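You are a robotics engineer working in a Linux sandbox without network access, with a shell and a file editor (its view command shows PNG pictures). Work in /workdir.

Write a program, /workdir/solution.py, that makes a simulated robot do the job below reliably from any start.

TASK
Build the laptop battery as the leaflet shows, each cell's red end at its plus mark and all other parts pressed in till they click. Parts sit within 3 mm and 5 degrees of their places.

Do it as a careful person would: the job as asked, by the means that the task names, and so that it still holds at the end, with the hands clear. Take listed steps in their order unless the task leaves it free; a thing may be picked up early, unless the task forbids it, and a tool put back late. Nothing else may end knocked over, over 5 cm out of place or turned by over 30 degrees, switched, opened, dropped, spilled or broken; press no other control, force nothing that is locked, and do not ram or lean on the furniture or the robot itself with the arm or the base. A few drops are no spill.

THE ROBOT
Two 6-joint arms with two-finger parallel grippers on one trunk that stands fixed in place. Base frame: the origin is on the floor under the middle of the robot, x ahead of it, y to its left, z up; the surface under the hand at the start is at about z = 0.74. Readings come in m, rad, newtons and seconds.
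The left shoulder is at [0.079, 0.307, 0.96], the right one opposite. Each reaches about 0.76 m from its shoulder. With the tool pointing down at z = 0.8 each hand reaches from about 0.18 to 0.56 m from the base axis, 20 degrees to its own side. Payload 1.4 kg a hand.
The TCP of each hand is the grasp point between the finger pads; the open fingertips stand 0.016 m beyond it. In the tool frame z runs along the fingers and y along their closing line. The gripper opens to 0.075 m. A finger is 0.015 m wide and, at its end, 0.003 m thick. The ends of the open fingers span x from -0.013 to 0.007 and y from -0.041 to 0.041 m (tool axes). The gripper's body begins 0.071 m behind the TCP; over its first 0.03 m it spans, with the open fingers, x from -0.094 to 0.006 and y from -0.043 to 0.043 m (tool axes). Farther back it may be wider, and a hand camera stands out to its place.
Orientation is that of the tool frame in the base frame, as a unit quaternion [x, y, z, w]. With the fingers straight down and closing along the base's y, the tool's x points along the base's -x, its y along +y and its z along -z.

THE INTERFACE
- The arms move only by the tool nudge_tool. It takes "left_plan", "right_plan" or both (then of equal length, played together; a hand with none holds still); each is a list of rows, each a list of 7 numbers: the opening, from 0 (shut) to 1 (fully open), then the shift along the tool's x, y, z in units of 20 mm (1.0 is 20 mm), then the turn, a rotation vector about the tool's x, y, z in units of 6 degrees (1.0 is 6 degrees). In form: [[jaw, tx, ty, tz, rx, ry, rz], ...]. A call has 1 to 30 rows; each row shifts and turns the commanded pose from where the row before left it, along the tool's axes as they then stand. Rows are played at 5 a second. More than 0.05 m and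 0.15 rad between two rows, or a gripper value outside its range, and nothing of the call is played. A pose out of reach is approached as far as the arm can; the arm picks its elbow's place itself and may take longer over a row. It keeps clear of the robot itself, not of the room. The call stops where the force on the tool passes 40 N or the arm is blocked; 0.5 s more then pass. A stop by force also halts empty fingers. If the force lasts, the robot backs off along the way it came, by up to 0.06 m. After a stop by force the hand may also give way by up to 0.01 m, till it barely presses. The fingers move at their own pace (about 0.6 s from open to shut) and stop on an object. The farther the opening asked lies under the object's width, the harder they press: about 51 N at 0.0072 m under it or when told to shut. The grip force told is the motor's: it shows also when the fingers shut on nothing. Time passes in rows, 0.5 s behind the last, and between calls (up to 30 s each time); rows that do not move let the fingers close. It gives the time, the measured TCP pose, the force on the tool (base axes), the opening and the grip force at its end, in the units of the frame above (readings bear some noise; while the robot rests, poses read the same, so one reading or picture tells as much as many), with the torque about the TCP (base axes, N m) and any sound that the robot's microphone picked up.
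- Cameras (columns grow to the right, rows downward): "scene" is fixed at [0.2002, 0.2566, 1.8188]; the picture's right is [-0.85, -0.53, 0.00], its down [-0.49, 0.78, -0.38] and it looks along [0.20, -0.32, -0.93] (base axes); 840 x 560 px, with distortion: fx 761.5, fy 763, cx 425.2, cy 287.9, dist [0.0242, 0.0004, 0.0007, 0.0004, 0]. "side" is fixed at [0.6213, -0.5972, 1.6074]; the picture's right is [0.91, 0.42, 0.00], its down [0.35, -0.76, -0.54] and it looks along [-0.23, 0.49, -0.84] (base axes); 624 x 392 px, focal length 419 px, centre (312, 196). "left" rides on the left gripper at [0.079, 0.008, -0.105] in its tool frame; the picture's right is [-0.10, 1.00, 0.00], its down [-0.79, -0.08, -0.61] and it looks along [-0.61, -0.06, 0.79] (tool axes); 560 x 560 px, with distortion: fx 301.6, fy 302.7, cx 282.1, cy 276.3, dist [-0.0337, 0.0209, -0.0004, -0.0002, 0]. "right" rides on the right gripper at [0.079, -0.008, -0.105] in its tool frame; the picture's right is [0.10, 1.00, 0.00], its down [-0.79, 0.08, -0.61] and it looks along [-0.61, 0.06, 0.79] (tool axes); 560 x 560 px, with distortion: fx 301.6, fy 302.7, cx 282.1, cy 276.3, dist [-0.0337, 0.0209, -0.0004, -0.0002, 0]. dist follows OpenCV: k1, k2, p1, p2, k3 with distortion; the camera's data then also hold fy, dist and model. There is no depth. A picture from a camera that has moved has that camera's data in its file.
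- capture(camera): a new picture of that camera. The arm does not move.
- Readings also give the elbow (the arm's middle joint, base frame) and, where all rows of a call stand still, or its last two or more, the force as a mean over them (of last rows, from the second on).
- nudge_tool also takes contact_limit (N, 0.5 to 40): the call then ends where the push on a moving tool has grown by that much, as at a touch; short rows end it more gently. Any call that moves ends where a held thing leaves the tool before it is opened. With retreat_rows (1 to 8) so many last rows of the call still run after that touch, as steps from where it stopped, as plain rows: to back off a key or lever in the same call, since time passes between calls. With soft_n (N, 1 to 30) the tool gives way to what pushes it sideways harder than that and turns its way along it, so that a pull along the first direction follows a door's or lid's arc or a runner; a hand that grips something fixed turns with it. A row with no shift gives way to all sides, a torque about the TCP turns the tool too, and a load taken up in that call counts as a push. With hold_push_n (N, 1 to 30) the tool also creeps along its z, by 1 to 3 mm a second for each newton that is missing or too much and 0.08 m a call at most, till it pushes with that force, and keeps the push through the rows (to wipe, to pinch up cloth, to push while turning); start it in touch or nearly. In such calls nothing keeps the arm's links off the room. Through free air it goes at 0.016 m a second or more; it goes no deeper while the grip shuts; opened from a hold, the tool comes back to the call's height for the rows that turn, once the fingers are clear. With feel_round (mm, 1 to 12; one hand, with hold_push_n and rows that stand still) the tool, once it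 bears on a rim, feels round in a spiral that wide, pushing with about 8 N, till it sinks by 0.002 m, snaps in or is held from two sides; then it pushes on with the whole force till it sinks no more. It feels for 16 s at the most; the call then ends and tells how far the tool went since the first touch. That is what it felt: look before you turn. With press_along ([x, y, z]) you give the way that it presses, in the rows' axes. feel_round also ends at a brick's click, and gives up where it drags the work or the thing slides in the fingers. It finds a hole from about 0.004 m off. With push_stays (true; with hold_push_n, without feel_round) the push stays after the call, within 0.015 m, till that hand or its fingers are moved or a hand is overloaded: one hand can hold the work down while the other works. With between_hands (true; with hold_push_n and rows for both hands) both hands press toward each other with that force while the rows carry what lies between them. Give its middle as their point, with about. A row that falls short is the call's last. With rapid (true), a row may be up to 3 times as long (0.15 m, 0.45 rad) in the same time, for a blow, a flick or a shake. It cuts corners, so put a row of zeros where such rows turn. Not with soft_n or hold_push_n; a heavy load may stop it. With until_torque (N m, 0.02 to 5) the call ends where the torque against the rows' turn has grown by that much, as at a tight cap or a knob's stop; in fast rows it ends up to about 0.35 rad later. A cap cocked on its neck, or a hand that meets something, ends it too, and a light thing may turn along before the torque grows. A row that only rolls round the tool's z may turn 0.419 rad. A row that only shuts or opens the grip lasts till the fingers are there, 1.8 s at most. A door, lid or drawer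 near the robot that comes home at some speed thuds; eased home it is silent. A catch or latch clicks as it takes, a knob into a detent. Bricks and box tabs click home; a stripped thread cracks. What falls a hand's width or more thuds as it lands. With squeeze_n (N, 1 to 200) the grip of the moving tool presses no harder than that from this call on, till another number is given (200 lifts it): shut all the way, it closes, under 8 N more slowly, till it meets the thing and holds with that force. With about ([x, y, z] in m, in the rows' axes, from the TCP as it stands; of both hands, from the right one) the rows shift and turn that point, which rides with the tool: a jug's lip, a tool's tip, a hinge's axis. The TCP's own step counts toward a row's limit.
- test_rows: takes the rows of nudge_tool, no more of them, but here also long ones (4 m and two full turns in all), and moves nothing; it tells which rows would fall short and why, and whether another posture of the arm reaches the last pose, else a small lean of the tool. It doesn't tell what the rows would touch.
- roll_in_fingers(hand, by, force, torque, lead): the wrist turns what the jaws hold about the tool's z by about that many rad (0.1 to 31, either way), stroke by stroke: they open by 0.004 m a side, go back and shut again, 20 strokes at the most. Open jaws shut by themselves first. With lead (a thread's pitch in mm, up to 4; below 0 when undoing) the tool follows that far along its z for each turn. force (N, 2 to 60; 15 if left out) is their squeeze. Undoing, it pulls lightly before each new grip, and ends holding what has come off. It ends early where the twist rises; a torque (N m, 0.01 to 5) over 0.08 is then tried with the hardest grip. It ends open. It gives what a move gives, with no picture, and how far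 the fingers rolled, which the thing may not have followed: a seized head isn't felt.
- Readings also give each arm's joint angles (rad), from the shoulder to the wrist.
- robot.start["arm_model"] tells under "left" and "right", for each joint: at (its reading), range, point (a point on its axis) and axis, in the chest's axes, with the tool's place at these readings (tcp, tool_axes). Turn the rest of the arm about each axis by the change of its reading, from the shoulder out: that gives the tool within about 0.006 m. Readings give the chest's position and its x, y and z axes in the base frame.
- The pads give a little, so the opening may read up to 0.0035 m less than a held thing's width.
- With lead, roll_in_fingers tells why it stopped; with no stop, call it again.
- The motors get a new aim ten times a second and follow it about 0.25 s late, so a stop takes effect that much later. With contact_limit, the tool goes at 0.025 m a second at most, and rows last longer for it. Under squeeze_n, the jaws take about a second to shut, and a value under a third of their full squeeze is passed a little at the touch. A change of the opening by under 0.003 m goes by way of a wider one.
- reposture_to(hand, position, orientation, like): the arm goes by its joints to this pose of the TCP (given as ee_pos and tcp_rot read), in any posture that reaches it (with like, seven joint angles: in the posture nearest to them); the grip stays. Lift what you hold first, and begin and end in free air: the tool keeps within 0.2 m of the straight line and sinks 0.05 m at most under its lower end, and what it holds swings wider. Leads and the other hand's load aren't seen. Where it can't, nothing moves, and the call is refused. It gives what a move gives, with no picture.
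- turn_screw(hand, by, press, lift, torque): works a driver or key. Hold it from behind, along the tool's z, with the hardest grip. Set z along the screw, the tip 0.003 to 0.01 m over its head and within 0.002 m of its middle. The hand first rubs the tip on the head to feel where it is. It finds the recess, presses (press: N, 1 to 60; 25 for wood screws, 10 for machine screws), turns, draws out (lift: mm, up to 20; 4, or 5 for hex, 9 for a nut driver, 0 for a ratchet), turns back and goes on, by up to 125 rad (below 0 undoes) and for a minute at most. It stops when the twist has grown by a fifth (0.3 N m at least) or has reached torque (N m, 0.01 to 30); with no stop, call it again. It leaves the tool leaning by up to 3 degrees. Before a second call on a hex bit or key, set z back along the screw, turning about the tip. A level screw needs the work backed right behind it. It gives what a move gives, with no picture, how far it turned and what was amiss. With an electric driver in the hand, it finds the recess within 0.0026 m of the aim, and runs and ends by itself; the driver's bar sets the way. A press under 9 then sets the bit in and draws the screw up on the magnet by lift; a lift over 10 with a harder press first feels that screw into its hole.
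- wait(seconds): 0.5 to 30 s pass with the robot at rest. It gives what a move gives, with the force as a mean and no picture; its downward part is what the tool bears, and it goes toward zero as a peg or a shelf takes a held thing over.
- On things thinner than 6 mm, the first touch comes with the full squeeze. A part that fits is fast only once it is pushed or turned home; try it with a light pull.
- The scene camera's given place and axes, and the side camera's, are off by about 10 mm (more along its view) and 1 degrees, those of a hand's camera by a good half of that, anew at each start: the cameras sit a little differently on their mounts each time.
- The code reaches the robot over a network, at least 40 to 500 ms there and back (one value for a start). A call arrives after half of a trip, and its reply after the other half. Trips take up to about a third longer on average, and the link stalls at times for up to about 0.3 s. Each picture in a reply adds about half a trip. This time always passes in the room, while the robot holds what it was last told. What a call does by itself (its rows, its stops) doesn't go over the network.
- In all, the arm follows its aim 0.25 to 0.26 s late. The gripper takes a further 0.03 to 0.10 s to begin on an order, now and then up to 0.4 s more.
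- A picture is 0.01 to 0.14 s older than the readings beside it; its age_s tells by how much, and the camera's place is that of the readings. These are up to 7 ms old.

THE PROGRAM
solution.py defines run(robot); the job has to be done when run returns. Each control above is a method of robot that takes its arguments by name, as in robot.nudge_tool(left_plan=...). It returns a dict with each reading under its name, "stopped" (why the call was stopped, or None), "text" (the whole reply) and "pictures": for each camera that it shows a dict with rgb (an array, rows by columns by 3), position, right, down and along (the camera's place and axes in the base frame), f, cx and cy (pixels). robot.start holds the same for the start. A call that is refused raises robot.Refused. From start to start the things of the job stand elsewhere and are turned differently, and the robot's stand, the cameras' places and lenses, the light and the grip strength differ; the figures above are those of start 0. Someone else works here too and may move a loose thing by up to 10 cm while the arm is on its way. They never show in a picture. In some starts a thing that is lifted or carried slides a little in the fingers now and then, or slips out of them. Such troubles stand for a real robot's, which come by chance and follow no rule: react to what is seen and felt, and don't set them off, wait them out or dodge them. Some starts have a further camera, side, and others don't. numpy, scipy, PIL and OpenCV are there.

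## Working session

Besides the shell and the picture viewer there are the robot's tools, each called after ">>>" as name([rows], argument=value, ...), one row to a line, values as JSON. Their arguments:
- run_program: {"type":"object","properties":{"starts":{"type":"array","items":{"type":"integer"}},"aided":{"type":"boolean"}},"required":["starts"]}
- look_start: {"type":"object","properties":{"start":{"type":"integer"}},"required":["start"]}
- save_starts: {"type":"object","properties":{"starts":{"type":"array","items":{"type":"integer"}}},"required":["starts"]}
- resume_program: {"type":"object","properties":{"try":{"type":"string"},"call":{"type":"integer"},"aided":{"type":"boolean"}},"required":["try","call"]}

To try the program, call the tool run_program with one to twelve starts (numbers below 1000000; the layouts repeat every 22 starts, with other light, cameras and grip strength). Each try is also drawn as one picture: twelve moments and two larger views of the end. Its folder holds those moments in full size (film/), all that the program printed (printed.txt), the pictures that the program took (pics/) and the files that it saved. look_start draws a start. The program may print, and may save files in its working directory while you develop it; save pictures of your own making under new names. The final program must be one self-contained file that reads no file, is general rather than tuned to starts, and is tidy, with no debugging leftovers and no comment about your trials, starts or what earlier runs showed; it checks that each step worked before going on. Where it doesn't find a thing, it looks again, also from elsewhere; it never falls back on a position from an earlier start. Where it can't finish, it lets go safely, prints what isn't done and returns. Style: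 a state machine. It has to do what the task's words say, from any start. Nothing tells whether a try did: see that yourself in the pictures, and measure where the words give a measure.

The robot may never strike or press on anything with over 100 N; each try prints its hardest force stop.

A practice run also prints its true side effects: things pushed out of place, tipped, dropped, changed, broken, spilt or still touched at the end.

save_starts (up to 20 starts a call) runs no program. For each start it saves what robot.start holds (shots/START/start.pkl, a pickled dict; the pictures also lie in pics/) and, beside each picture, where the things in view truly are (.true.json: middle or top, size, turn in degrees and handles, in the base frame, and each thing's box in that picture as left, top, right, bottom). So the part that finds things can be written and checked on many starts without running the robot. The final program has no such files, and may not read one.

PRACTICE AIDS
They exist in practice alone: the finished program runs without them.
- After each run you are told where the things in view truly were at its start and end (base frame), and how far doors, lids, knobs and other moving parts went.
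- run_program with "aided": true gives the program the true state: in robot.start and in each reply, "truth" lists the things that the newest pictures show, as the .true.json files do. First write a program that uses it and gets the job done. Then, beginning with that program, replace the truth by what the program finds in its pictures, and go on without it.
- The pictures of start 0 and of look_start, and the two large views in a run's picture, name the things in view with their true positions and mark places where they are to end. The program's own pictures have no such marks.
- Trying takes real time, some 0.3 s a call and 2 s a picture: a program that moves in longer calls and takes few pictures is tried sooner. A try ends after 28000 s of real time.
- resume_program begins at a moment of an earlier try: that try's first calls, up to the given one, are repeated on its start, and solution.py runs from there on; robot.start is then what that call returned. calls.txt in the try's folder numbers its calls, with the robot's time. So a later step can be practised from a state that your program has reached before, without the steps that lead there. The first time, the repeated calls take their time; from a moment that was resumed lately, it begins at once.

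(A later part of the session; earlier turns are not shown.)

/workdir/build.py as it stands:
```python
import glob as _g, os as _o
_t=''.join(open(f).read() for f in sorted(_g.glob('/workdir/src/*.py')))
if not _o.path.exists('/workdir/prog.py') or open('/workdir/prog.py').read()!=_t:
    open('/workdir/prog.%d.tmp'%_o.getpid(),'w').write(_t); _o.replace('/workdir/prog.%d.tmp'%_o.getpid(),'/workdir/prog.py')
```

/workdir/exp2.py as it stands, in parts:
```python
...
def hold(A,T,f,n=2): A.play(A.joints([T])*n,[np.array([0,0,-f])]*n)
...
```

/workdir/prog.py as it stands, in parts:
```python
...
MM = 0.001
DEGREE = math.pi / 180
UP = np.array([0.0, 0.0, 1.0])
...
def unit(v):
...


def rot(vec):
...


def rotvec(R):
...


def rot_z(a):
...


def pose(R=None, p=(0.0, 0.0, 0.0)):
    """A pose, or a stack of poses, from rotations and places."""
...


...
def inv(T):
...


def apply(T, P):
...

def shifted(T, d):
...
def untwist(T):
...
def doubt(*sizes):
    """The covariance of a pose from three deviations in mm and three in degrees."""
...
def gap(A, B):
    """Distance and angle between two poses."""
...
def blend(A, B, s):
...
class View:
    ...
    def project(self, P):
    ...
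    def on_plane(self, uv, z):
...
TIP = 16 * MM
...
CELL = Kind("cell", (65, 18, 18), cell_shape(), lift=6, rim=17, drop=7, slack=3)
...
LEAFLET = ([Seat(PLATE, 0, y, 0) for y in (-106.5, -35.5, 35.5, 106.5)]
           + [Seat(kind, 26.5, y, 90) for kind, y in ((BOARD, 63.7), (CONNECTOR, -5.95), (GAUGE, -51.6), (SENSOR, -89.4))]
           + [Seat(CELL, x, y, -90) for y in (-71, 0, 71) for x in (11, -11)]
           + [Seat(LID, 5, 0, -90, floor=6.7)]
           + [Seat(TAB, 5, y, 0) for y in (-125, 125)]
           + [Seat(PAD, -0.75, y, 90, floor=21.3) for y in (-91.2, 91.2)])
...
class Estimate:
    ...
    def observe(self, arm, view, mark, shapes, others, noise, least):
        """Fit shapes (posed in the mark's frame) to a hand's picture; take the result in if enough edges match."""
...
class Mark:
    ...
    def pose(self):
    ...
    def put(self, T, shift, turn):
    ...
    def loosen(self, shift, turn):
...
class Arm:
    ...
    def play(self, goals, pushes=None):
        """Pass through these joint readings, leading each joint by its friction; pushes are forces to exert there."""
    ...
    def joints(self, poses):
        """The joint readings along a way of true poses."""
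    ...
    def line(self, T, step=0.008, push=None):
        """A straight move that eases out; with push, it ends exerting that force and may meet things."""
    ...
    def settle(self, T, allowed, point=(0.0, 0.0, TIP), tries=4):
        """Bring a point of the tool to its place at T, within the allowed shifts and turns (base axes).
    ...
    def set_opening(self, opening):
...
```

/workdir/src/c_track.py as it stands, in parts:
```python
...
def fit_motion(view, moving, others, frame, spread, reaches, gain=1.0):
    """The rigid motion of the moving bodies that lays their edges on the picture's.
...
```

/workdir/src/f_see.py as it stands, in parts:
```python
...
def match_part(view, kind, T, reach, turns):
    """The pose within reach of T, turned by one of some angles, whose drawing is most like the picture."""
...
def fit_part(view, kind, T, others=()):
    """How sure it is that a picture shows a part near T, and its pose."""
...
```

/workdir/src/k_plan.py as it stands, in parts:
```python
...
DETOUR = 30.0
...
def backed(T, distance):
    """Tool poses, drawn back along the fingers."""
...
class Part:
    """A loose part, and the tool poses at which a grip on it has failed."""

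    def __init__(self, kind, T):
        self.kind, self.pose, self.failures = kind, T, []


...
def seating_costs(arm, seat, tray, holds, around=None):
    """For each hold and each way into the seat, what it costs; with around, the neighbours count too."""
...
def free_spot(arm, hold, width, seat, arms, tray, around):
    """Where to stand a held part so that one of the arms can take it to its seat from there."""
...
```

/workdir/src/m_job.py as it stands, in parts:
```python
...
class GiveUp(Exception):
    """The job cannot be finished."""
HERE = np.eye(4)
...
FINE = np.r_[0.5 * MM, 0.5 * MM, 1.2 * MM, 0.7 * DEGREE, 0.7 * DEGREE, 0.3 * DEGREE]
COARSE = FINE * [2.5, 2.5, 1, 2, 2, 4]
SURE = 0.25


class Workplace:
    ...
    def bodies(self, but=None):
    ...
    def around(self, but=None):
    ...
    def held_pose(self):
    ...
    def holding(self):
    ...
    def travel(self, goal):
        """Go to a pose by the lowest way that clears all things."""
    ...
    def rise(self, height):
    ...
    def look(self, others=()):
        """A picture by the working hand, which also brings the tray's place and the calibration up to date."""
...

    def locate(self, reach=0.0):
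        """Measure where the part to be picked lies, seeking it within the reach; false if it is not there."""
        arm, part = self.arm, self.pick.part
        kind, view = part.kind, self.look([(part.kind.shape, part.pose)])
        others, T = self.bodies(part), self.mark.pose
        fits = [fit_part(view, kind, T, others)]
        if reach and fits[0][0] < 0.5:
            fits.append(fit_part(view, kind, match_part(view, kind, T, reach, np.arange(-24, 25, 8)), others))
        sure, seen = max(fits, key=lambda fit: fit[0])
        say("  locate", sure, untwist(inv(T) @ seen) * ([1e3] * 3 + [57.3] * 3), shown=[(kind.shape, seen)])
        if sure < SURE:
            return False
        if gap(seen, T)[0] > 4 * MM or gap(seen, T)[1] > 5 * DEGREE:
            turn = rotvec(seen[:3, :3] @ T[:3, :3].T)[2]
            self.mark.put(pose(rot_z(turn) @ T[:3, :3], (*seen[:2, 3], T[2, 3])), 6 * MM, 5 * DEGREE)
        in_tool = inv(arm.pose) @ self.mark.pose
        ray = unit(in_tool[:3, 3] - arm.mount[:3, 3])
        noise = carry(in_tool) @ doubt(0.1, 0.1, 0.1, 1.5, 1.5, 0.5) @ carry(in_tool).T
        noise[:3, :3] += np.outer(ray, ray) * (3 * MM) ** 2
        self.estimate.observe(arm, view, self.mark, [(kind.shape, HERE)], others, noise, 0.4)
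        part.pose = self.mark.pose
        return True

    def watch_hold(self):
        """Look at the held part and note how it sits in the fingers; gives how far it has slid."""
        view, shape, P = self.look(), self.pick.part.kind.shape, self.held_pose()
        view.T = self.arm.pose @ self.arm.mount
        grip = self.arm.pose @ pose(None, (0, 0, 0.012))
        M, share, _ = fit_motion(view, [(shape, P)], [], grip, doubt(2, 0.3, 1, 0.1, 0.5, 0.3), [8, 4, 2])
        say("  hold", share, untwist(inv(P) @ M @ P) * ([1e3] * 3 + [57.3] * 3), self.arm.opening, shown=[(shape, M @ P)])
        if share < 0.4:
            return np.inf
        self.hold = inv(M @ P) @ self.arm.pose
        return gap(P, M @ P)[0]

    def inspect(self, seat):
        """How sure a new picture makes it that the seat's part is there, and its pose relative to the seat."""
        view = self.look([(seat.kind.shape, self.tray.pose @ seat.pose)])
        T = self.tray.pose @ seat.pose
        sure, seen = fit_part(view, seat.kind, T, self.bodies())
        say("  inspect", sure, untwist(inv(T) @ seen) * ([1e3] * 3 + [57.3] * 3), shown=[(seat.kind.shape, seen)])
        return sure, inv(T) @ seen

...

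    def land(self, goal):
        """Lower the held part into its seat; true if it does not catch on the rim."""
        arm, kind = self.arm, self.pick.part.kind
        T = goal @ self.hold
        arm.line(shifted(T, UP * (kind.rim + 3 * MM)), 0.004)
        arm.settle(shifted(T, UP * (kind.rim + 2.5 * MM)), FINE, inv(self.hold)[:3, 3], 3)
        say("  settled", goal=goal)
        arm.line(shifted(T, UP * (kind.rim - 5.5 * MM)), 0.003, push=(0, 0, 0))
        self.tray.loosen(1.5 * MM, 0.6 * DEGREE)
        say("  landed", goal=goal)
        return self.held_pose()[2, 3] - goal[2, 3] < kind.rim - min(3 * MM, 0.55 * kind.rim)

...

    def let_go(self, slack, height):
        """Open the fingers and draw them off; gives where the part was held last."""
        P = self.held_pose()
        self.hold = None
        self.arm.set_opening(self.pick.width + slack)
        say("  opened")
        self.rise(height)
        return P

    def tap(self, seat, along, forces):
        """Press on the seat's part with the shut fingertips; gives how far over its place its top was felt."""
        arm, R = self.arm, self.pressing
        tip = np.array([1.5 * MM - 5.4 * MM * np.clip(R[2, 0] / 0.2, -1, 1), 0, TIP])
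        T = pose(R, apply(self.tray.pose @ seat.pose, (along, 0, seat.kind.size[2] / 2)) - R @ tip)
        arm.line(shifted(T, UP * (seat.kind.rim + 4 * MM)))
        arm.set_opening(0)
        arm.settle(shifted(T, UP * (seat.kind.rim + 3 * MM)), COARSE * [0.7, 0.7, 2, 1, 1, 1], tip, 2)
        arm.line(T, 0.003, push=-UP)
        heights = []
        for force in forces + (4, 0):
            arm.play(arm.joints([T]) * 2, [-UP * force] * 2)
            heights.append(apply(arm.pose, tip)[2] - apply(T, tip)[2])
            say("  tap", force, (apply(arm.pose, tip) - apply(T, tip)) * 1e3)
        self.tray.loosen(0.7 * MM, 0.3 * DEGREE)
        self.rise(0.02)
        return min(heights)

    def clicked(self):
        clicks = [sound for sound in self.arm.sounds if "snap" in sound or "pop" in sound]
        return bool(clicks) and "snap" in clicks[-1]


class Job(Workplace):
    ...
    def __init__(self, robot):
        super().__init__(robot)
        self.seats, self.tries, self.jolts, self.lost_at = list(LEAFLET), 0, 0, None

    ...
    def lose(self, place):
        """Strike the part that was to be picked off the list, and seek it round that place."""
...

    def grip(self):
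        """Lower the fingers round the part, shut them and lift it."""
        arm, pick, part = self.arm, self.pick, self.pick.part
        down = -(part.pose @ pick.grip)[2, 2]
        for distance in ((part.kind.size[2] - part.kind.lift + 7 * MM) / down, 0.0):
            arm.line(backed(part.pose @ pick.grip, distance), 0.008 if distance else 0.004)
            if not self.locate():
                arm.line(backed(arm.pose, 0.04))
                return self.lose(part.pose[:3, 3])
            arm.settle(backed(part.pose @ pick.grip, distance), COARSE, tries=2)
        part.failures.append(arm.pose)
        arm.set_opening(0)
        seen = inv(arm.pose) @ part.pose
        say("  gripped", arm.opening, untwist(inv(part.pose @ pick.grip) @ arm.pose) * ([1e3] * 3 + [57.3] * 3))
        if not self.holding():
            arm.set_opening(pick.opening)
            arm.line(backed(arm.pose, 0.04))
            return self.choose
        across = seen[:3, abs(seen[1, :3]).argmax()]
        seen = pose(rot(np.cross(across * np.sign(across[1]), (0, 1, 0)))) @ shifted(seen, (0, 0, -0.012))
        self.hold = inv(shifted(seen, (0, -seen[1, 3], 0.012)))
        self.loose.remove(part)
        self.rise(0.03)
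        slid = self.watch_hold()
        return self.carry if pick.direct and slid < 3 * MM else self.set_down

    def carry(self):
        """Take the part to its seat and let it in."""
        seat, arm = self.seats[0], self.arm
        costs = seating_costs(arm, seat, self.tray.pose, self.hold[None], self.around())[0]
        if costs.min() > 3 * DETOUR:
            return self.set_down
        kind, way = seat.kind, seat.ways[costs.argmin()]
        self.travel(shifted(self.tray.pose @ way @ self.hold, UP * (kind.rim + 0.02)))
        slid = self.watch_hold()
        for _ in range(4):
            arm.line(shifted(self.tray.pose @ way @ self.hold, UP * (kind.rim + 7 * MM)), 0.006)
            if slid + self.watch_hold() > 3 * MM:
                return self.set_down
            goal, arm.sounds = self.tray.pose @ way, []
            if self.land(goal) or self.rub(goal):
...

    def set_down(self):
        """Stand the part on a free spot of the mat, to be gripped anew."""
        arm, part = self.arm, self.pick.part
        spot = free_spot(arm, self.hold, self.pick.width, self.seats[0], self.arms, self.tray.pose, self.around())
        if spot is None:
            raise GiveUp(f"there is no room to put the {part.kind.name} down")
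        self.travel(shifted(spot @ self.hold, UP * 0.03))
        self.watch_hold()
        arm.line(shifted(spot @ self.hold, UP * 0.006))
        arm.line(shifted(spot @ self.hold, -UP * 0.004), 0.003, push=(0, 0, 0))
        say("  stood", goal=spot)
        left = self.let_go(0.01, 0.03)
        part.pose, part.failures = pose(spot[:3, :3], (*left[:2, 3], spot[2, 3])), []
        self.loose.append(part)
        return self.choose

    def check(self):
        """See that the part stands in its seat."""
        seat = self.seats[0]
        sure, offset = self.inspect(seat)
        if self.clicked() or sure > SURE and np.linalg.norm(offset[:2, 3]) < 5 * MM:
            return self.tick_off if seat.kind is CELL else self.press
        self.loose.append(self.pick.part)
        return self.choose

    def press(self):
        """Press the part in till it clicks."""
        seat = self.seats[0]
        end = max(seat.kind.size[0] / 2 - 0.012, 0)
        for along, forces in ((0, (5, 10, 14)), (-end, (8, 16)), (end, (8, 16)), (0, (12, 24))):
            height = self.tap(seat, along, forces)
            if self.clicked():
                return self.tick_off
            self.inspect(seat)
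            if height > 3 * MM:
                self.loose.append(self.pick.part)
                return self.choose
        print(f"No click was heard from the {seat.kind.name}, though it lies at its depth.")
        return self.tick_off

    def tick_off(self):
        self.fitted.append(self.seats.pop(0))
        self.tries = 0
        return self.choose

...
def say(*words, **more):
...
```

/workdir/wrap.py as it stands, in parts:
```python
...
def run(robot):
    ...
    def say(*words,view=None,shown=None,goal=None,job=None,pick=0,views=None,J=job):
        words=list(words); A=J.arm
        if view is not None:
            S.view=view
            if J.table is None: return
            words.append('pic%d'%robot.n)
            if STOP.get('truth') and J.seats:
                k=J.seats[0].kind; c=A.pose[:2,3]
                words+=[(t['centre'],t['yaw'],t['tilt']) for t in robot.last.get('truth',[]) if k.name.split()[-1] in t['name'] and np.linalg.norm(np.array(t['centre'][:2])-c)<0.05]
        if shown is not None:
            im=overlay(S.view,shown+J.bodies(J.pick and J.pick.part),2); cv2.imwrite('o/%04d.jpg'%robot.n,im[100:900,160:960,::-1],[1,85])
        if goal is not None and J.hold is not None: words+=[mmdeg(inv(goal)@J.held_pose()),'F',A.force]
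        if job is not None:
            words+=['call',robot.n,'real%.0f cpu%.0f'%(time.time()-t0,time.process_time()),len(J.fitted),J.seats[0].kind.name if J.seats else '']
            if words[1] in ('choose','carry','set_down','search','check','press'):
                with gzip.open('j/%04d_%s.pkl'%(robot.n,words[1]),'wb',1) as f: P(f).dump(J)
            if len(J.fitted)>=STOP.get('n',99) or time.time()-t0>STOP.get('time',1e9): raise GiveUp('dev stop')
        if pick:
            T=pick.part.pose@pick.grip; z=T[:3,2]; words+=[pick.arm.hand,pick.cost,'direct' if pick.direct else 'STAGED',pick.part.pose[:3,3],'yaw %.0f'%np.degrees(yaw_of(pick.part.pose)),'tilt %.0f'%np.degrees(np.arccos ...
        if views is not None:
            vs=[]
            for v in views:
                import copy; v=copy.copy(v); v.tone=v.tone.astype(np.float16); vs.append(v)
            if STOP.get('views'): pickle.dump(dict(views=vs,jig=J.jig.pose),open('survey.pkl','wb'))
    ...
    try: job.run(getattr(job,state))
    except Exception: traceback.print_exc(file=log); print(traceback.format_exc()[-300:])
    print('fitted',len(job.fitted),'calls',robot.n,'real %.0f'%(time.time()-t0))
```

View /workdir/v/a.png

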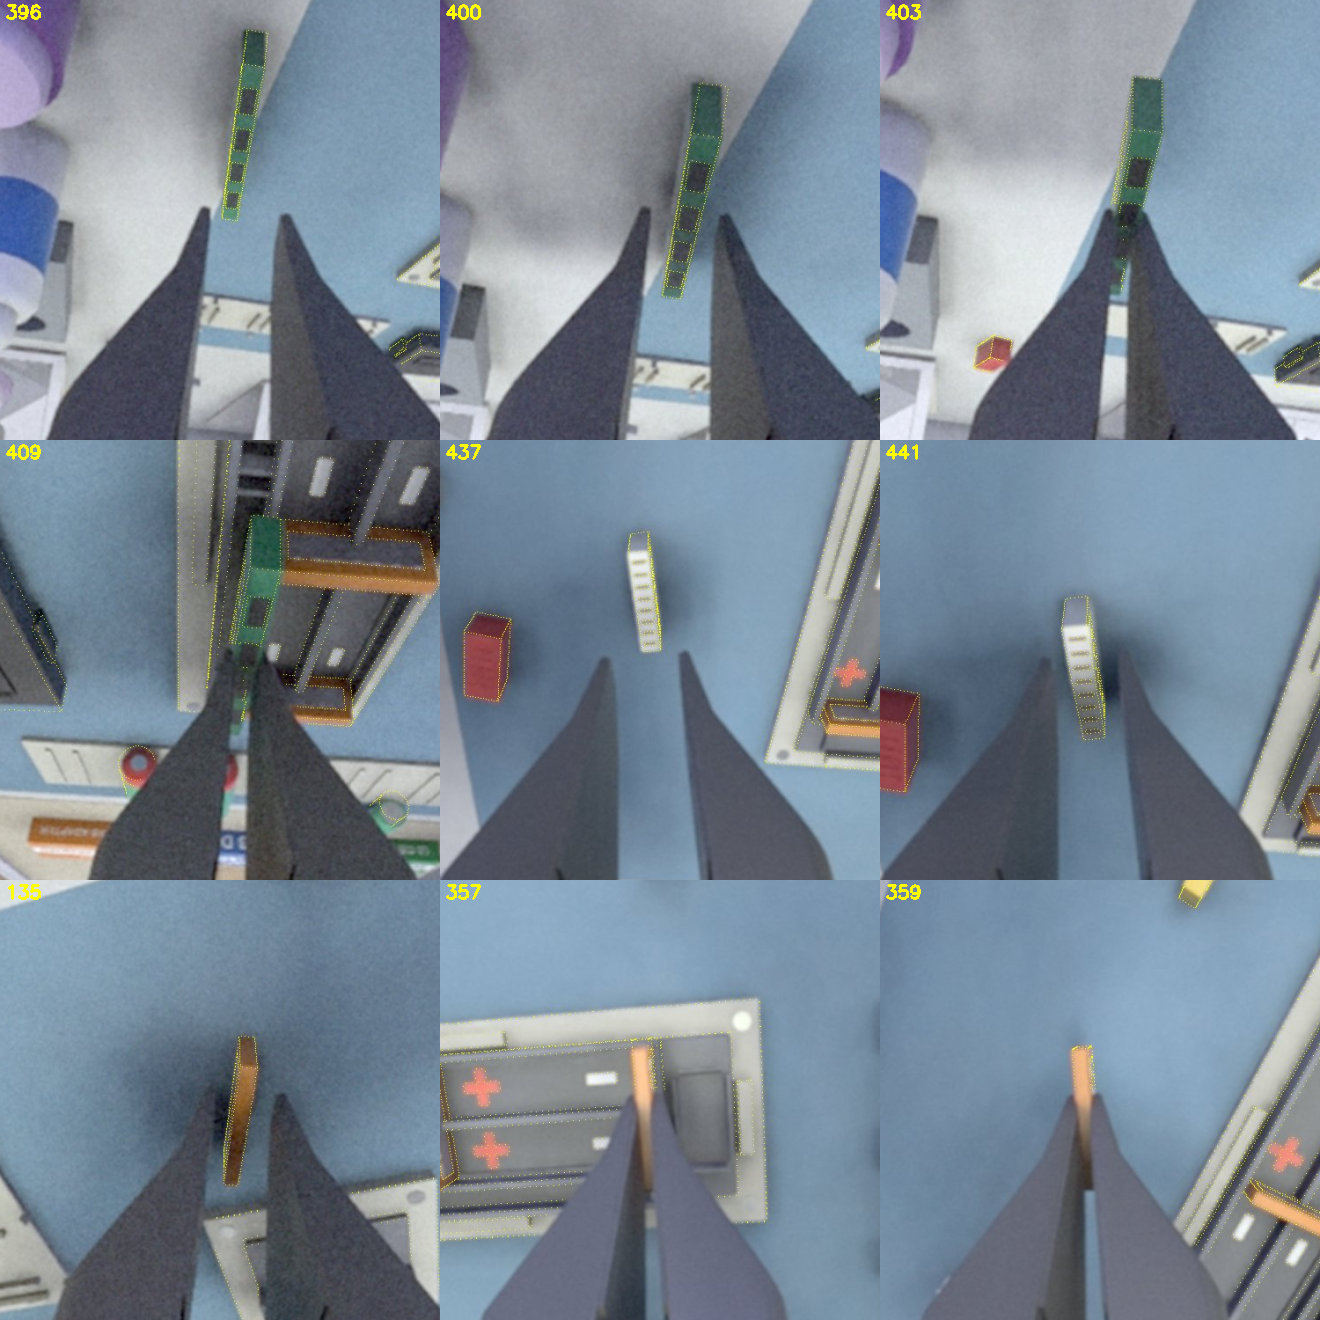

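```bash
cd /workdir
python - <<'EOF'
s=open('src/m_job.py').read()
def rep(a,b,new):
    global s
    i=s.index(a); j=s.index(b,i); s=s[:i]+new+s[j:]
rep("    def locate(self","    def inspect(",'''    def locate(self, reach=0.0):
        """Measure where the part to be picked lies, seeking it within the reach; false if it is not there."""
        arm, part = self.arm, self.pick.part
        kind, view = part.kind, self.look([(part.kind.shape, part.pose)])
        others, T = self.bodies(part), self.mark.pose
        fits = [fit_part(view, kind, T, others)]
        if reach and fits[0][0] < 0.5:
            fits.append(fit_part(view, kind, match_part(view, kind, T, reach, np.arange(-24, 25, 8)), others))
        sure, seen = max(fits, key=lambda fit: fit[0])
        say("  locate", sure, untwist(inv(T) @ seen) * ([1e3] * 3 + [57.3] * 3), shown=[(kind.shape, seen)])
        if sure < (SURE if reach else SURE / 2):
            return False
        if gap(seen, T)[0] > 4 * MM or gap(seen, T)[1] > 5 * DEGREE:
            turn = rotvec(seen[:3, :3] @ T[:3, :3].T)[2]
            self.mark.put(pose(rot_z(turn) @ T[:3, :3], (*view.on_plane(view.project(seen[:3, 3]), T[2, 3]),)), 4 * MM, 5 * DEGREE)
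        in_tool = inv(arm.pose) @ self.mark.pose
        ray = unit(in_tool[:3, 3] - arm.mount[:3, 3])
        noise = carry(in_tool) @ doubt(0.1, 0.1, 0.1, 0.5, 0.5, 0.5) @ carry(in_tool).T
        noise[:3, :3] += np.outer(ray, ray) * (8 * MM) ** 2
        self.estimate.observe(arm, view, self.mark, [(kind.shape, HERE)], others, noise, 0.4)
        part.pose = self.mark.pose
        return True

    def watch_hold(self):
        """Look at the held part and note where it sits along the fingers' pads; gives how far it has slid.

        Its depth in the fingers does not show from here, so that stays as it was when it stood on the table."""
        view, shape, P = self.look(), self.pick.part.kind.shape, self.held_pose()
        view.T = self.arm.pose @ self.arm.mount
        across = self.arm.pose[:3, 1]
        up = P[:3, abs(P[2, :3]).argmax()] if self.pick.part.kind is not CELL else np.cross(P[:3, 0], across)
        frame = pose(np.c_[unit(np.cross(across, up)), across, unit(np.cross(np.cross(across, up), across))], P[:3, 3])
        fits = [fit_motion(view, [(shape, P)], self.bodies(), frame, doubt(size, 0.3, 0.02, 0.1, 0.05, 0.3), reaches)
                for size, reaches in ((0.7, [2, 2]), (3, [10, 4, 2]))]
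        M, share, _ = fits[int(fits[1][2][0, 0] > 1.6 * fits[0][2][0, 0])]
        say("  hold", share, untwist(inv(frame) @ M @ frame) * ([1e3] * 3 + [57.3] * 3), [round(f[2][0, 0] * 1e-6) for f in fits], shown=[(shape, M @ P)])
        if share < 0.35:
            return np.inf
        self.hold = inv(M @ P) @ self.arm.pose
        return abs((inv(frame) @ M @ frame)[0, 3])

''')
rep("    def land(self","    def let_go(",'''    def lower(self, goal, height):
        """Bring the held part down to that height over the goal, if nothing stops it; gives the height reached."""
        self.arm.line(shifted(goal @ self.hold, UP * height), 0.003, push=(0, 0, 0))
        say("  lowered", goal=goal)
        return self.held_pose()[2, 3] - goal[2, 3]

    def sinks(self, goal):
        """Whether the held part, going down from where it is, passes the rim and gets to where it is let go."""
        kind = self.pick.part.kind
        for height in sorted({max(kind.rim - 5.5 * MM, kind.drop), kind.drop}, reverse=True):
            nearer = shifted(goal, (self.held_pose() - goal)[:3, 3] * [0.5, 0.5, 0])
            if self.lower(nearer, height) > min(height + 2.7 * MM, kind.rim - 1.5 * MM):
                return False
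        return True

    def rub(self, goal, ways):
        """Slide the held part along the rim under a light weight, in each of some ways; true when it sinks in."""
        arm, landed, force = self.arm, self.held_pose()[2, 3], 0.7
        for way in ways:
            for _ in range(5):
                offset = (self.held_pose() - goal)[:3, 3] @ way
                if offset > 1.7 * MM:
                    break
                aim = shifted(goal, way * (offset + MM) + UP * (landed - MM - goal[2, 3])) @ self.hold
                arm.play(arm.joints([blend(arm.pose, aim, s) for s in (0.5, 1)]), [way * force * s - 2.5 * UP for s in (0.7, 1)])
                say("  rub", way * force, goal=goal)
                if self.held_pose()[2, 3] < landed - 1.8 * MM:
                    return self.sinks(goal)
                force += 0.4
            force = max(0.7, force - 0.8)
        return False

''')
rep("    def tap(self","    def clicked(",'''    def tap(self, seat, along, forces):
        """Press on the seat's part with the shut fingertips, harder and harder till it clicks."""
        arm, R = self.arm, self.pressing
        tip = np.array([1.5 * MM - 5.4 * MM * np.clip(R[2, 0] / 0.2, -1, 1), 0, TIP])
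        T = pose(R, apply(self.tray.pose @ seat.pose, (along, 0, seat.kind.size[2] / 2)) - R @ tip)
        arm.line(shifted(T, UP * (seat.kind.rim + 4 * MM)))
        arm.set_opening(0)
        arm.line(shifted(T, UP * 5 * MM), 0.004, push=(0, 0, 0))
        if np.linalg.norm((apply(arm.pose, tip) - apply(T, tip))[:2]) > 1.5 * MM:
            arm.settle(shifted(T, UP * 6 * MM), COARSE * [1, 1, 2, 1, 1, 1], tip, 2)
        arm.line(T, 0.003, push=-UP)
        for force in forces:
            arm.play(arm.joints([T]) * 2, [-UP * force] * 2)
            say("  tap", force, (apply(arm.pose, tip) - apply(T, tip)) * 1e3)
            if self.clicked():
                break
        arm.play(arm.joints([T]) * 2, [-UP * force / 2, 0 * UP])
        self.tray.loosen(0.7 * MM, 0.3 * DEGREE)
        self.rise(0.02)
        say("  tapped")

''')
rep("    def grip(self","    def set_down(",'''    def grip(self):
        """Lower the fingers round the part, shut them and lift it."""
        arm, pick, part = self.arm, self.pick, self.pick.part
        clear = (part.kind.size[2] - part.kind.lift + 7 * MM) / -(part.pose @ pick.grip)[2, 2]
        arm.line(backed(part.pose @ pick.grip, clear))
        if not self.locate():
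            arm.line(backed(arm.pose, 0.04))
            return self.lose(part.pose[:3, 3])
        arm.settle(backed(part.pose @ pick.grip, clear), COARSE, tries=2)
        arm.line(part.pose @ pick.grip, 0.004)
        arm.settle(part.pose @ pick.grip, COARSE, tries=2)
        part.failures.append(arm.pose)
        arm.set_opening(0)
        seen = inv(arm.pose) @ part.pose
        say("  gripped", arm.opening, untwist(inv(part.pose @ pick.grip) @ arm.pose) * ([1e3] * 3 + [57.3] * 3))
        if not self.holding():
            arm.set_opening(pick.opening)
            arm.line(backed(arm.pose, 0.04))
            return self.choose
        across = seen[:3, abs(seen[1, :3]).argmax()]
        seen = pose(rot(np.cross(across * np.sign(across[1]), (0, 1, 0)))) @ shifted(seen, (0, 0, -0.012))
        self.hold = inv(shifted(seen, (0, -seen[1, 3], 0.012)))
        self.loose.remove(part)
        self.rise(0.03)
        slid = self.watch_hold()
        return self.carry if pick.direct and not part.askew and slid < SLIDE else self.set_down

    def carry(self):
        """Take the part over its seat."""
        seat = self.seats[0]
        costs = seating_costs(self.arm, seat, self.tray.pose, self.hold[None], self.around())[0]
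        if costs.min() > 3 * DETOUR:
            return self.set_down
        self.way, self.attempts = seat.ways[costs.argmin()], 0
        self.travel(shifted(self.tray.pose @ self.way @ self.hold, UP * (seat.kind.rim + 0.02)))
        return self.insert if self.watch_hold() < SLIDE else self.set_down

    def insert(self):
        """Aim the part at its seat and let it in; where it catches on the rim, feel for the opening."""
        arm, kind = self.arm, self.seats[0].kind
        self.attempts += 1
        arm.line(shifted(self.tray.pose @ self.way @ self.hold, UP * (kind.rim + 7 * MM)), 0.006)
        if self.watch_hold() > SLIDE or self.attempts > 4:
            return self.set_down
        goal, arm.sounds = self.tray.pose @ self.way, []
        arm.line(shifted(goal @ self.hold, UP * (kind.rim + 3 * MM)), 0.004)
        arm.settle(shifted(goal @ self.hold, UP * (kind.rim + 2 * MM)), FINE, inv(self.hold)[:3, 3], 3)
        say("  settled", goal=goal)
        self.tray.loosen(1.5 * MM, 0.6 * DEGREE)
        if self.sinks(goal):
            return self.release
        miss = (inv(goal) @ self.held_pose())[:2, 3]
        along, across = (-np.sign(miss[k] + 1e-9) * goal[:3, k] * [1, 1, 0] for k in (0, 1))
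        ways = [across, along, -across, -along] if abs(miss[1]) > 0.4 * abs(miss[0]) else [along, across, -along, -across]
        ways = [along, -along] if kind is CELL else ways[:2 * self.attempts]
        return self.release if self.rub(goal, ways) or self.clicked() else self.insert

    def release(self):
        """Let the part go in its seat."""
        kind, self.pressing = self.seats[0].kind, self.arm.pose[:3, :3]
        self.let_go(kind.slack, kind.size[2] - kind.lift + 0.014)
        return self.check

''')
rep("    def set_down(","    def tick_off(",'''    def set_down(self):
        """Stand the part on a free spot of the mat, to be gripped anew."""
        arm, part = self.arm, self.pick.part
        spot = free_spot(arm, self.hold, self.pick.width, self.seats[0], self.arms, self.tray.pose, self.around())
        if spot is None:
            raise GiveUp(f"there is no room to put the {part.kind.name} down")
        self.travel(shifted(spot @ self.hold, UP * 0.03))
        self.watch_hold()
        arm.line(shifted(spot @ self.hold, UP * 0.008))
        self.lower(spot, -4 * MM)
        left = self.held_pose()
        self.let_go(0.01, 0.03)
        self.loose.append(Part(part.kind, pose(spot[:3, :3], (*left[:2, 3], spot[2, 3]))))
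        return self.choose

    def check(self):
        """See that the part stands in its seat."""
        seat = self.seats[0]
        sure, offset = self.inspect(seat)
        if self.clicked() or sure > SURE / 2 and np.linalg.norm(offset[:2, 3]) < 6 * MM:
            return self.tick_off if seat.kind is CELL else self.press
        return self.take_back

    def press(self):
        """Press the part in till it clicks."""
        seat = self.seats[0]
        end = max(seat.kind.size[0] / 2 - 0.012, 0)
        for along, forces in ((0, (6, 11, 16)), (-end, (8, 16)), (end, (8, 16)), (0, (12, 24))):
            self.tap(seat, along, forces)
            if self.clicked():
                return self.tick_off
            self.inspect(seat)
        return self.take_back

    def take_back(self):
        """Count a part that is not home as loose again."""
        seat = self.seats[0]
        self.loose.append(Part(seat.kind, shifted(self.tray.pose @ self.way, UP * 3 * MM), askew=True))
        return self.choose

''')
s=s.replace('''        """Open the fingers and draw them off; gives where the part was held last."""
        P = self.held_pose()
''','''        """Open the fingers and draw them off."""
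''').replace("        self.rise(height)\n        return P\n","        self.rise(height)\n")
s=s.replace("SURE = 0.25\n","SURE, SLIDE = 0.25, 1.6 * MM\n")
s=s.replace("self.seats, self.tries, self.jolts, self.lost_at = list(LEAFLET), 0, 0, None","self.seats, self.way, self.lost_at = list(LEAFLET), None, None\n        self.tries = self.attempts = self.jolts = 0")
open('src/m_job.py','w').write(s)
s=open('src/k_plan.py').read()
s=s.replace('''    """A loose part, and the tool poses at which a grip on it has failed."""

    def __init__(self, kind, T):
        self.kind, self.pose, self.failures = kind, T, []''','''    """A loose part, whether it may not stand level, and the tool poses at which a grip on it has failed."""

    def __init__(self, kind, T, askew=False):
        self.kind, self.pose, self.askew, self.failures = kind, T, askew, []''')
open('src/k_plan.py','w').write(s)
s=open('wrap.py').read()
s=s.replace("('choose','carry','set_down','search','check','press')","('choose','carry','set_down','search','check','press','insert','grip')")
s=s.replace("    except Exception: traceback.print_exc(file=log); print(traceback.format_exc()[-300:])","    except GiveUp as e: print('GIVEUP',e); print('GIVEUP',e,file=log)\n    except Exception: traceback.print_exc(file=log); print(traceback.format_exc()[-300:])")
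open('wrap.py','w').write(s)
EOF
du -sh runs/023_start0/j runs/023_start0/*.pkl; python -c "exec(open('dev.py').read())"; echo "dict(truth=1,views=1,time=2400)" > opts.txt; free -m
```

```text
44M	runs/023_start0/j
11M	runs/023_start0/rec.pkl
52M	runs/023_start0/survey.pkl
               total        used        free      shared  buff/cache   available
Mem:            3984         365        3514          13         330        3619
Swap:              0           0           0
```

>>> run_program(starts=[0,3,4,6], aided=true)

```text
start 0: the program ran to its end; ended at 1217 s after 566 calls; force stops 0; side effects: none; picture: runs/024_start0/film.png
truly, at the start (base frame, m): green cell middle [0.304, 0.064, 0.749], turned 171.0 degrees; green cell middle [0.314, -0.044, 0.749], turned -85.0 degrees; green cell middle [0.434, 0.125, 0.753], turned -90.0 degrees; green cell middle [0.476, 0.125, 0.753], turned -90.0 degrees; green cell middle [0.518, 0.125, 0.753], turned -90.0 degrees; green cell middle [0.683, 0.191, 0.749], turned 89.0 degrees; orange contact plate middle [0.373, -0.202, 0.749], turned 42.0 degrees; orange contact plate middle [0.392, -0.037, 0.749], turned 162.0 degrees; orange contact plate middle [0.542, -0.192, 0.749], turned 68.0 degrees; orange contact plate middle [0.317, -0.175, 0.749], turned 106.0 degrees; green protection board middle [0.506, -0.289, 0.748], turned 63.0 degrees; white connector block middle [0.528, -0.008, 0.749], turned -97.0 degrees; blue charge gauge middle [0.392, -0.277, 0.748], turned -4.0 degrees; yellow heat sensor middle [0.507, 0.188, 0.748], turned -55.0 degrees; black battery lid middle [0.594, -0.05, 0.749], turned -87.0 degrees; red locking tab middle [0.287, -0.219, 0.748], turned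 129.0 degrees
truly, at the end (base frame, m): green cell middle [0.304, 0.064, 0.749], turned 171.0 degrees; green cell middle [0.314, -0.044, 0.749], turned -85.0 degrees; green cell middle [0.434, 0.125, 0.753], turned -90.0 degrees; green cell middle [0.476, 0.125, 0.753], turned -90.0 degrees; green cell middle [0.518, 0.125, 0.753], turned -90.0 degrees; green cell middle [0.683, 0.191, 0.749], turned 89.0 degrees; orange contact plate middle [0.454, -0.208, 0.758], turned 90.0 degrees; orange contact plate middle [0.454, -0.136, 0.758], turned 90.0 degrees; orange contact plate middle [0.454, 0.007, 0.758], turned 90.0 degrees; orange contact plate middle [0.454, -0.065, 0.758], turned 90.0 degrees; green protection board middle [0.481, -0.037, 0.757], turned 90.0 degrees; white connector block middle [0.481, -0.107, 0.759], turned -90.0 degrees; blue charge gauge middle [0.392, -0.277, 0.748], turned -4.0 degrees; yellow heat sensor middle [0.507, 0.188, 0.748], turned -55.0 degrees; black battery lid middle [0.594, -0.05, 0.749], turned -87.0 degrees; red locking tab middle [0.287, -0.219, 0.748], turned 129.0 degrees
GIVEUP the connector block would not go in
fitted 5 calls 566 real 1097

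start 3: the program ran to its end; ended at 1332 s after 889 calls; force stops 0; side effects: none; picture: runs/024_start3/film.png
truly, at the start (base frame, m): green cell middle [0.245, 0.287, 0.749], turned 41.0 degrees; green cell middle [0.32, 0.327, 0.751], turned 88.0 degrees; green cell middle [0.384, 0.275, 0.753], turned -90.0 degrees; green cell middle [0.426, 0.275, 0.753], turned -90.0 degrees; green cell middle [0.468, 0.275, 0.753], turned -90.0 degrees; green cell middle [0.579, 0.242, 0.749], turned 26.0 degrees; orange contact plate middle [0.461, 0.011, 0.749], turned 159.0 degrees; orange contact plate middle [0.345, 0.029, 0.749], turned 161.0 degrees; orange contact plate middle [0.614, 0.145, 0.749], turned 138.0 degrees; orange contact plate middle [0.426, -0.139, 0.749], turned -21.0 degrees; green protection board middle [0.367, -0.209, 0.748], turned 10.0 degrees; white connector block middle [0.31, -0.016, 0.749], turned 101.0 degrees; blue charge gauge middle [0.257, -0.23, 0.748], turned 24.0 degrees; yellow heat sensor middle [0.325, 0.168, 0.748], turned 85.0 degrees; black battery lid middle [0.53, 0.071, 0.749], turned -86.0 degrees; red locking tab middle [0.25, -0.05, 0.748], turned -7.0 degrees
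truly, at the end (base frame, m): green cell middle [0.394, 0.049, 0.758], turned -90.0 degrees; green cell middle [0.416, 0.119, 0.758], turned -90.0 degrees; green cell middle [0.416, -0.022, 0.758], turned -90.0 degrees; green cell middle [0.417, 0.05, 0.758], turned -90.0 degrees; green cell middle [0.395, -0.022, 0.758], turned -90.0 degrees; green cell middle [0.394, 0.119, 0.758], turned -90.0 degrees; orange contact plate middle [0.406, 0.085, 0.758], turned -90.0 degrees; orange contact plate middle [0.406, -0.058, 0.759], turned -90.0 degrees; orange contact plate middle [0.405, 0.157, 0.759], turned -90.0 degrees; orange contact plate middle [0.406, 0.014, 0.759], turned -90.0 degrees; green protection board middle [0.432, 0.114, 0.757], turned 90.0 degrees; white connector block middle [0.432, 0.044, 0.758], turned 90.0 degrees; blue charge gauge middle [0.432, -0.002, 0.758], turned 90.0 degrees; yellow heat sensor middle [0.432, -0.04, 0.758], turned 90.0 degrees; black battery lid middle [0.267, 0.096, 0.753], turned -90.0 degrees; red locking tab middle [0.25, -0.05, 0.748], turned -7.0 degrees
GIVEUP the lid would not go in
fitted 14 calls 889 real 1273

start 4: the program ran to its end; ended at 2576 s after 1175 calls; force stops 0; side effects: none; picture: runs/024_start4/film.png
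truly, at the start (base frame, m): green cell middle [0.293, 0.191, 0.749], turned 108.0 degrees; green cell middle [0.298, 0.079, 0.749], turned 76.0 degrees; green cell middle [0.434, 0.15, 0.753], turned -90.0 degrees; green cell middle [0.469, 0.133, 0.753], turned 90.0 degrees; green cell middle [0.518, 0.175, 0.753], turned -90.0 degrees; green cell middle [0.668, 0.162, 0.749], turned 47.0 degrees; orange contact plate middle [0.312, -0.085, 0.749], turned 68.0 degrees; orange contact plate middle [0.3, -0.214, 0.749], turned 70.0 degrees; orange contact plate middle [0.488, -0.322, 0.749], turned -128.0 degrees; orange contact plate middle [0.41, -0.258, 0.749], turned -97.0 degrees; green protection board middle [0.39, -0.011, 0.748], turned -99.0 degrees; white connector block middle [0.35, 0.082, 0.749], turned 112.0 degrees; blue charge gauge middle [0.356, 0.029, 0.748], turned 61.0 degrees; yellow heat sensor middle [0.368, -0.163, 0.748], turned -6.0 degrees; black battery lid middle [0.601, -0.013, 0.749], turned -88.0 degrees; red locking tab middle [0.289, -0.046, 0.748], turned 88.0 degrees
truly, at the end (base frame, m): green cell middle [0.465, 0.021, 0.758], turned -90.0 degrees; green cell middle [0.465, -0.12, 0.758], turned -90.0 degrees; green cell middle [0.443, -0.12, 0.758], turned -90.0 degrees; green cell middle [0.443, -0.05, 0.758], turned -90.0 degrees; green cell middle [0.466, -0.05, 0.758], turned -90.0 degrees; green cell middle [0.443, 0.021, 0.758], turned -90.0 degrees; orange contact plate middle [0.455, -0.014, 0.758], turned 90.0 degrees; orange contact plate middle [0.455, -0.085, 0.758], turned 90.0 degrees; orange contact plate middle [0.455, 0.058, 0.758], turned -91.0 degrees; orange contact plate middle [0.455, -0.157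, 0.758], turned -90.0 degrees; green protection board middle [0.482, 0.014, 0.757], turned -90.0 degrees; white connector block middle [0.481, -0.056, 0.758], turned 90.0 degrees; blue charge gauge middle [0.481, -0.102, 0.758], turned 90.0 degrees; yellow heat sensor middle [0.481, -0.14, 0.758], turned 90.0 degrees; black battery lid middle [0.46, -0.05, 0.765], turned -90.0 degrees; red locking tab middle [0.289, -0.046, 0.748], turned 88.0 degrees
GIVEUP the lid would not go in
fitted 14 calls 1175 real 2106

start 6: the program ran to its end; ended at 614 s after 371 calls; force stops 0; side effects: none; picture: runs/024_start6/film.png
truly, at the start (base frame, m): green cell middle [0.241, 0.244, 0.749], turned -143.0 degrees; green cell middle [0.289, 0.158, 0.749], turned -112.0 degrees; green cell middle [0.384, 0.275, 0.753], turned -90.0 degrees; green cell middle [0.426, 0.275, 0.753], turned -90.0 degrees; green cell middle [0.468, 0.275, 0.753], turned -90.0 degrees; green cell middle [0.51, 0.275, 0.753], turned -90.0 degrees; orange contact plate middle [0.287, -0.212, 0.749], turned 173.0 degrees; orange contact plate middle [0.335, -0.179, 0.749], turned -73.0 degrees; orange contact plate middle [0.624, -0.155, 0.749], turned 152.0 degrees; orange contact plate middle [0.464, -0.238, 0.749], turned -114.0 degrees; green protection board middle [0.313, -0.002, 0.748], turned -89.0 degrees; white connector block middle [0.492, -0.054, 0.749], turned -30.0 degrees; blue charge gauge middle [0.349, -0.124, 0.748], turned -35.0 degrees; yellow heat sensor middle [0.305, 0.062, 0.748], turned 23.0 degrees; black battery lid middle [0.568, 0.107, 0.749], turned -71.0 degrees; red locking tab middle [0.394, -0.158, 0.748], turned 75.0 degrees
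truly, at the end (base frame, m): green cell middle [0.241, 0.244, 0.749], turned -143.0 degrees; green cell middle [0.289, 0.158, 0.749], turned -112.0 degrees; green cell middle [0.384, 0.275, 0.753], turned -90.0 degrees; green cell middle [0.426, 0.275, 0.753], turned -90.0 degrees; green cell middle [0.468, 0.275, 0.753], turned -90.0 degrees; green cell middle [0.51, 0.275, 0.753], turned -90.0 degrees; orange contact plate middle [0.411, 0.019, 0.76], turned 92.0 degrees; orange contact plate middle [0.411, -0.053, 0.76], turned -90.0 degrees; orange contact plate middle [0.409, 0.162, 0.762], turned -90.0 degrees; orange contact plate middle [0.41, 0.09, 0.761], turned -90.0 degrees; green protection board middle [0.295, 0.0, 0.743], turned -81.0 degrees; white connector block middle [0.492, -0.054, 0.749], turned -30.0 degrees; blue charge gauge middle [0.349, -0.124, 0.748], turned -35.0 degrees; yellow heat sensor middle [0.305, 0.062, 0.748], turned 23.0 degrees; black battery lid middle [0.568, 0.107, 0.749], turned -71.0 degrees; red locking tab middle [0.394, -0.158, 0.748], turned 75.0 degrees
GIVEUP the protection board would not go in
fitted 4 calls 371 real 613
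```

```bash
cd /workdir; cat > lg.py <<'EOF'
"compact log viewer: lg.py run from to [skip regex]"
import sys,glob,re
run=sys.argv[1]; a,b=int(sys.argv[2]),int(sys.argv[3]); skip=sys.argv[4] if len(sys.argv)>4 else 'look|found'
call=0; out=[]
for l in open(glob.glob('/workdir/runs/%s*/log.txt'%run)[0]):
    l=l.rstrip(); m=re.match(r'STATE (\w+) call (\d+) real\d+ cpu\d+ (\d+)(.*?)( HEARD.*)?$',l)
    if m: call=int(m[2]); l='\n%s@%d%s'%(m[1].upper(),call,(' #%s%s'%(m[3],m[4]) if m[1]=='choose' else '')+(m[5] or ''))
    elif re.match(r'  (%s)'%skip,l): l=l[l.index(' HEARD'):] if 'HEARD' in l else ''
    else:
        l=re.sub(r'-?\d+\.\d+',lambda x:x[0] if 'pick' in l or 'look' in l or 'found' in l or (x.start()<14 and '[' not in l[:x.start()]) else ('%.1f'%float(x[0])).replace('-0.0','0').replace('.0',''),l); l=' |'+l[1:]
    if a<=call<=b: out.append(l)
print(''.join(out))
EOF
python lg.py 024_start0 240 400
```

```text
CHOOSE@243 #5 connector block | pick right 9.9 direct [0.530 -0.009 0.749] yaw 82 tilt 18 toolyaw 82 open 19.0 w 7.0 along 0
APPROACH@243 | locate 0.825 [-2.2 0 2.2 -0.5 0.4 -0.1]
GRIP@245 | locate 0.66 [-5.1 -0.4 4.6 0.3 1.6 0.2] | gripped 0.006 [0.4 3.4 -0.4 -0.2 0.2 -0.1] | hold 0.385 [4.8 -0.2 0 0 0 0] [3, 6]
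SET_DOWN@253 | hold 0.397 [0 -0.1 0 0 0 0] [6, 6] | lowered [-0.3 -0.3 -2.3 0 0.2 0.1] F [0.7 -0.8 3.3] | opened
CHOOSE@261 #5 connector block | pick right 0 direct [0.534 -0.141 0.749] yaw 89 tilt 0 toolyaw 89 open 19.0 w 7.0 along -0
APPROACH@261 | locate 0.784 [-3.7 1.2 2.1 -0.8 0.5 0.1]
GRIP@263 | locate 0.687 [-1.6 -0.3 2.5 -0.2 0.8 0.1] | gripped 0.006 [0.1 0.4 0.3 -0.1 0.1 0] | hold 0.739 [1.8 -0.3 0 0 0 0.3] [109, 224]
SET_DOWN@271 | hold 0.743 [0 0 0 0 0 0.2] [224, 226] | lowered [-0.4 2.4 -0.9 0.5 0.2 0.2] F [-3.6 -1.5 3.3] | opened
CHOOSE@277 #5 connector block | pick right 0 direct [0.532 -0.141 0.749] yaw 89 tilt 0 toolyaw 89 open 19.0 w 7.0 along 0
APPROACH@277 | locate 0.826 [-1.8 1.8 1.7 -0.5 0.2 -0.5]
GRIP@279 | locate 0.564 [-2.3 -0.1 2.8 -0.5 1.3 -0.2] | gripped 0.006 [-0.3 1.4 2.5 -0.1 -0.1 -0.1] | hold 0.781 [0.7 -0.4 0 0 0 0.2] [249, 249]
CARRY@287 | hold 0.733 [0 -0.1 0 0 0 0.1] [243, 247]
INSERT@291 | hold 0.722 [0 0 0 0 0 0.1] [230, 230] | settled [0.4 -0.6 9.7 -0.3 0 0.2] F [-0.2 1 -0.6] | lowered [0.1 -0.6 5.1 -0.3 -0.2 0] F [-0.1 -0.6 1.2] | lowered [-0.2 -0.4 3.2 -0.1 -0.1 0] F [-1.5 -0.5 0.7]
RELEASE@299 | opened | JOLT stopped in row 3 (right hand): the held thing left the tool; the commanded pose is now the measured one
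RECOVER@302
CHOOSE@303 #5 connector block | pick
SEARCH@303
CHOOSE@347 #5 connector block | pick
SEARCH@347
CHOOSE@392 #5 connector block | pick
SEARCH@392
```

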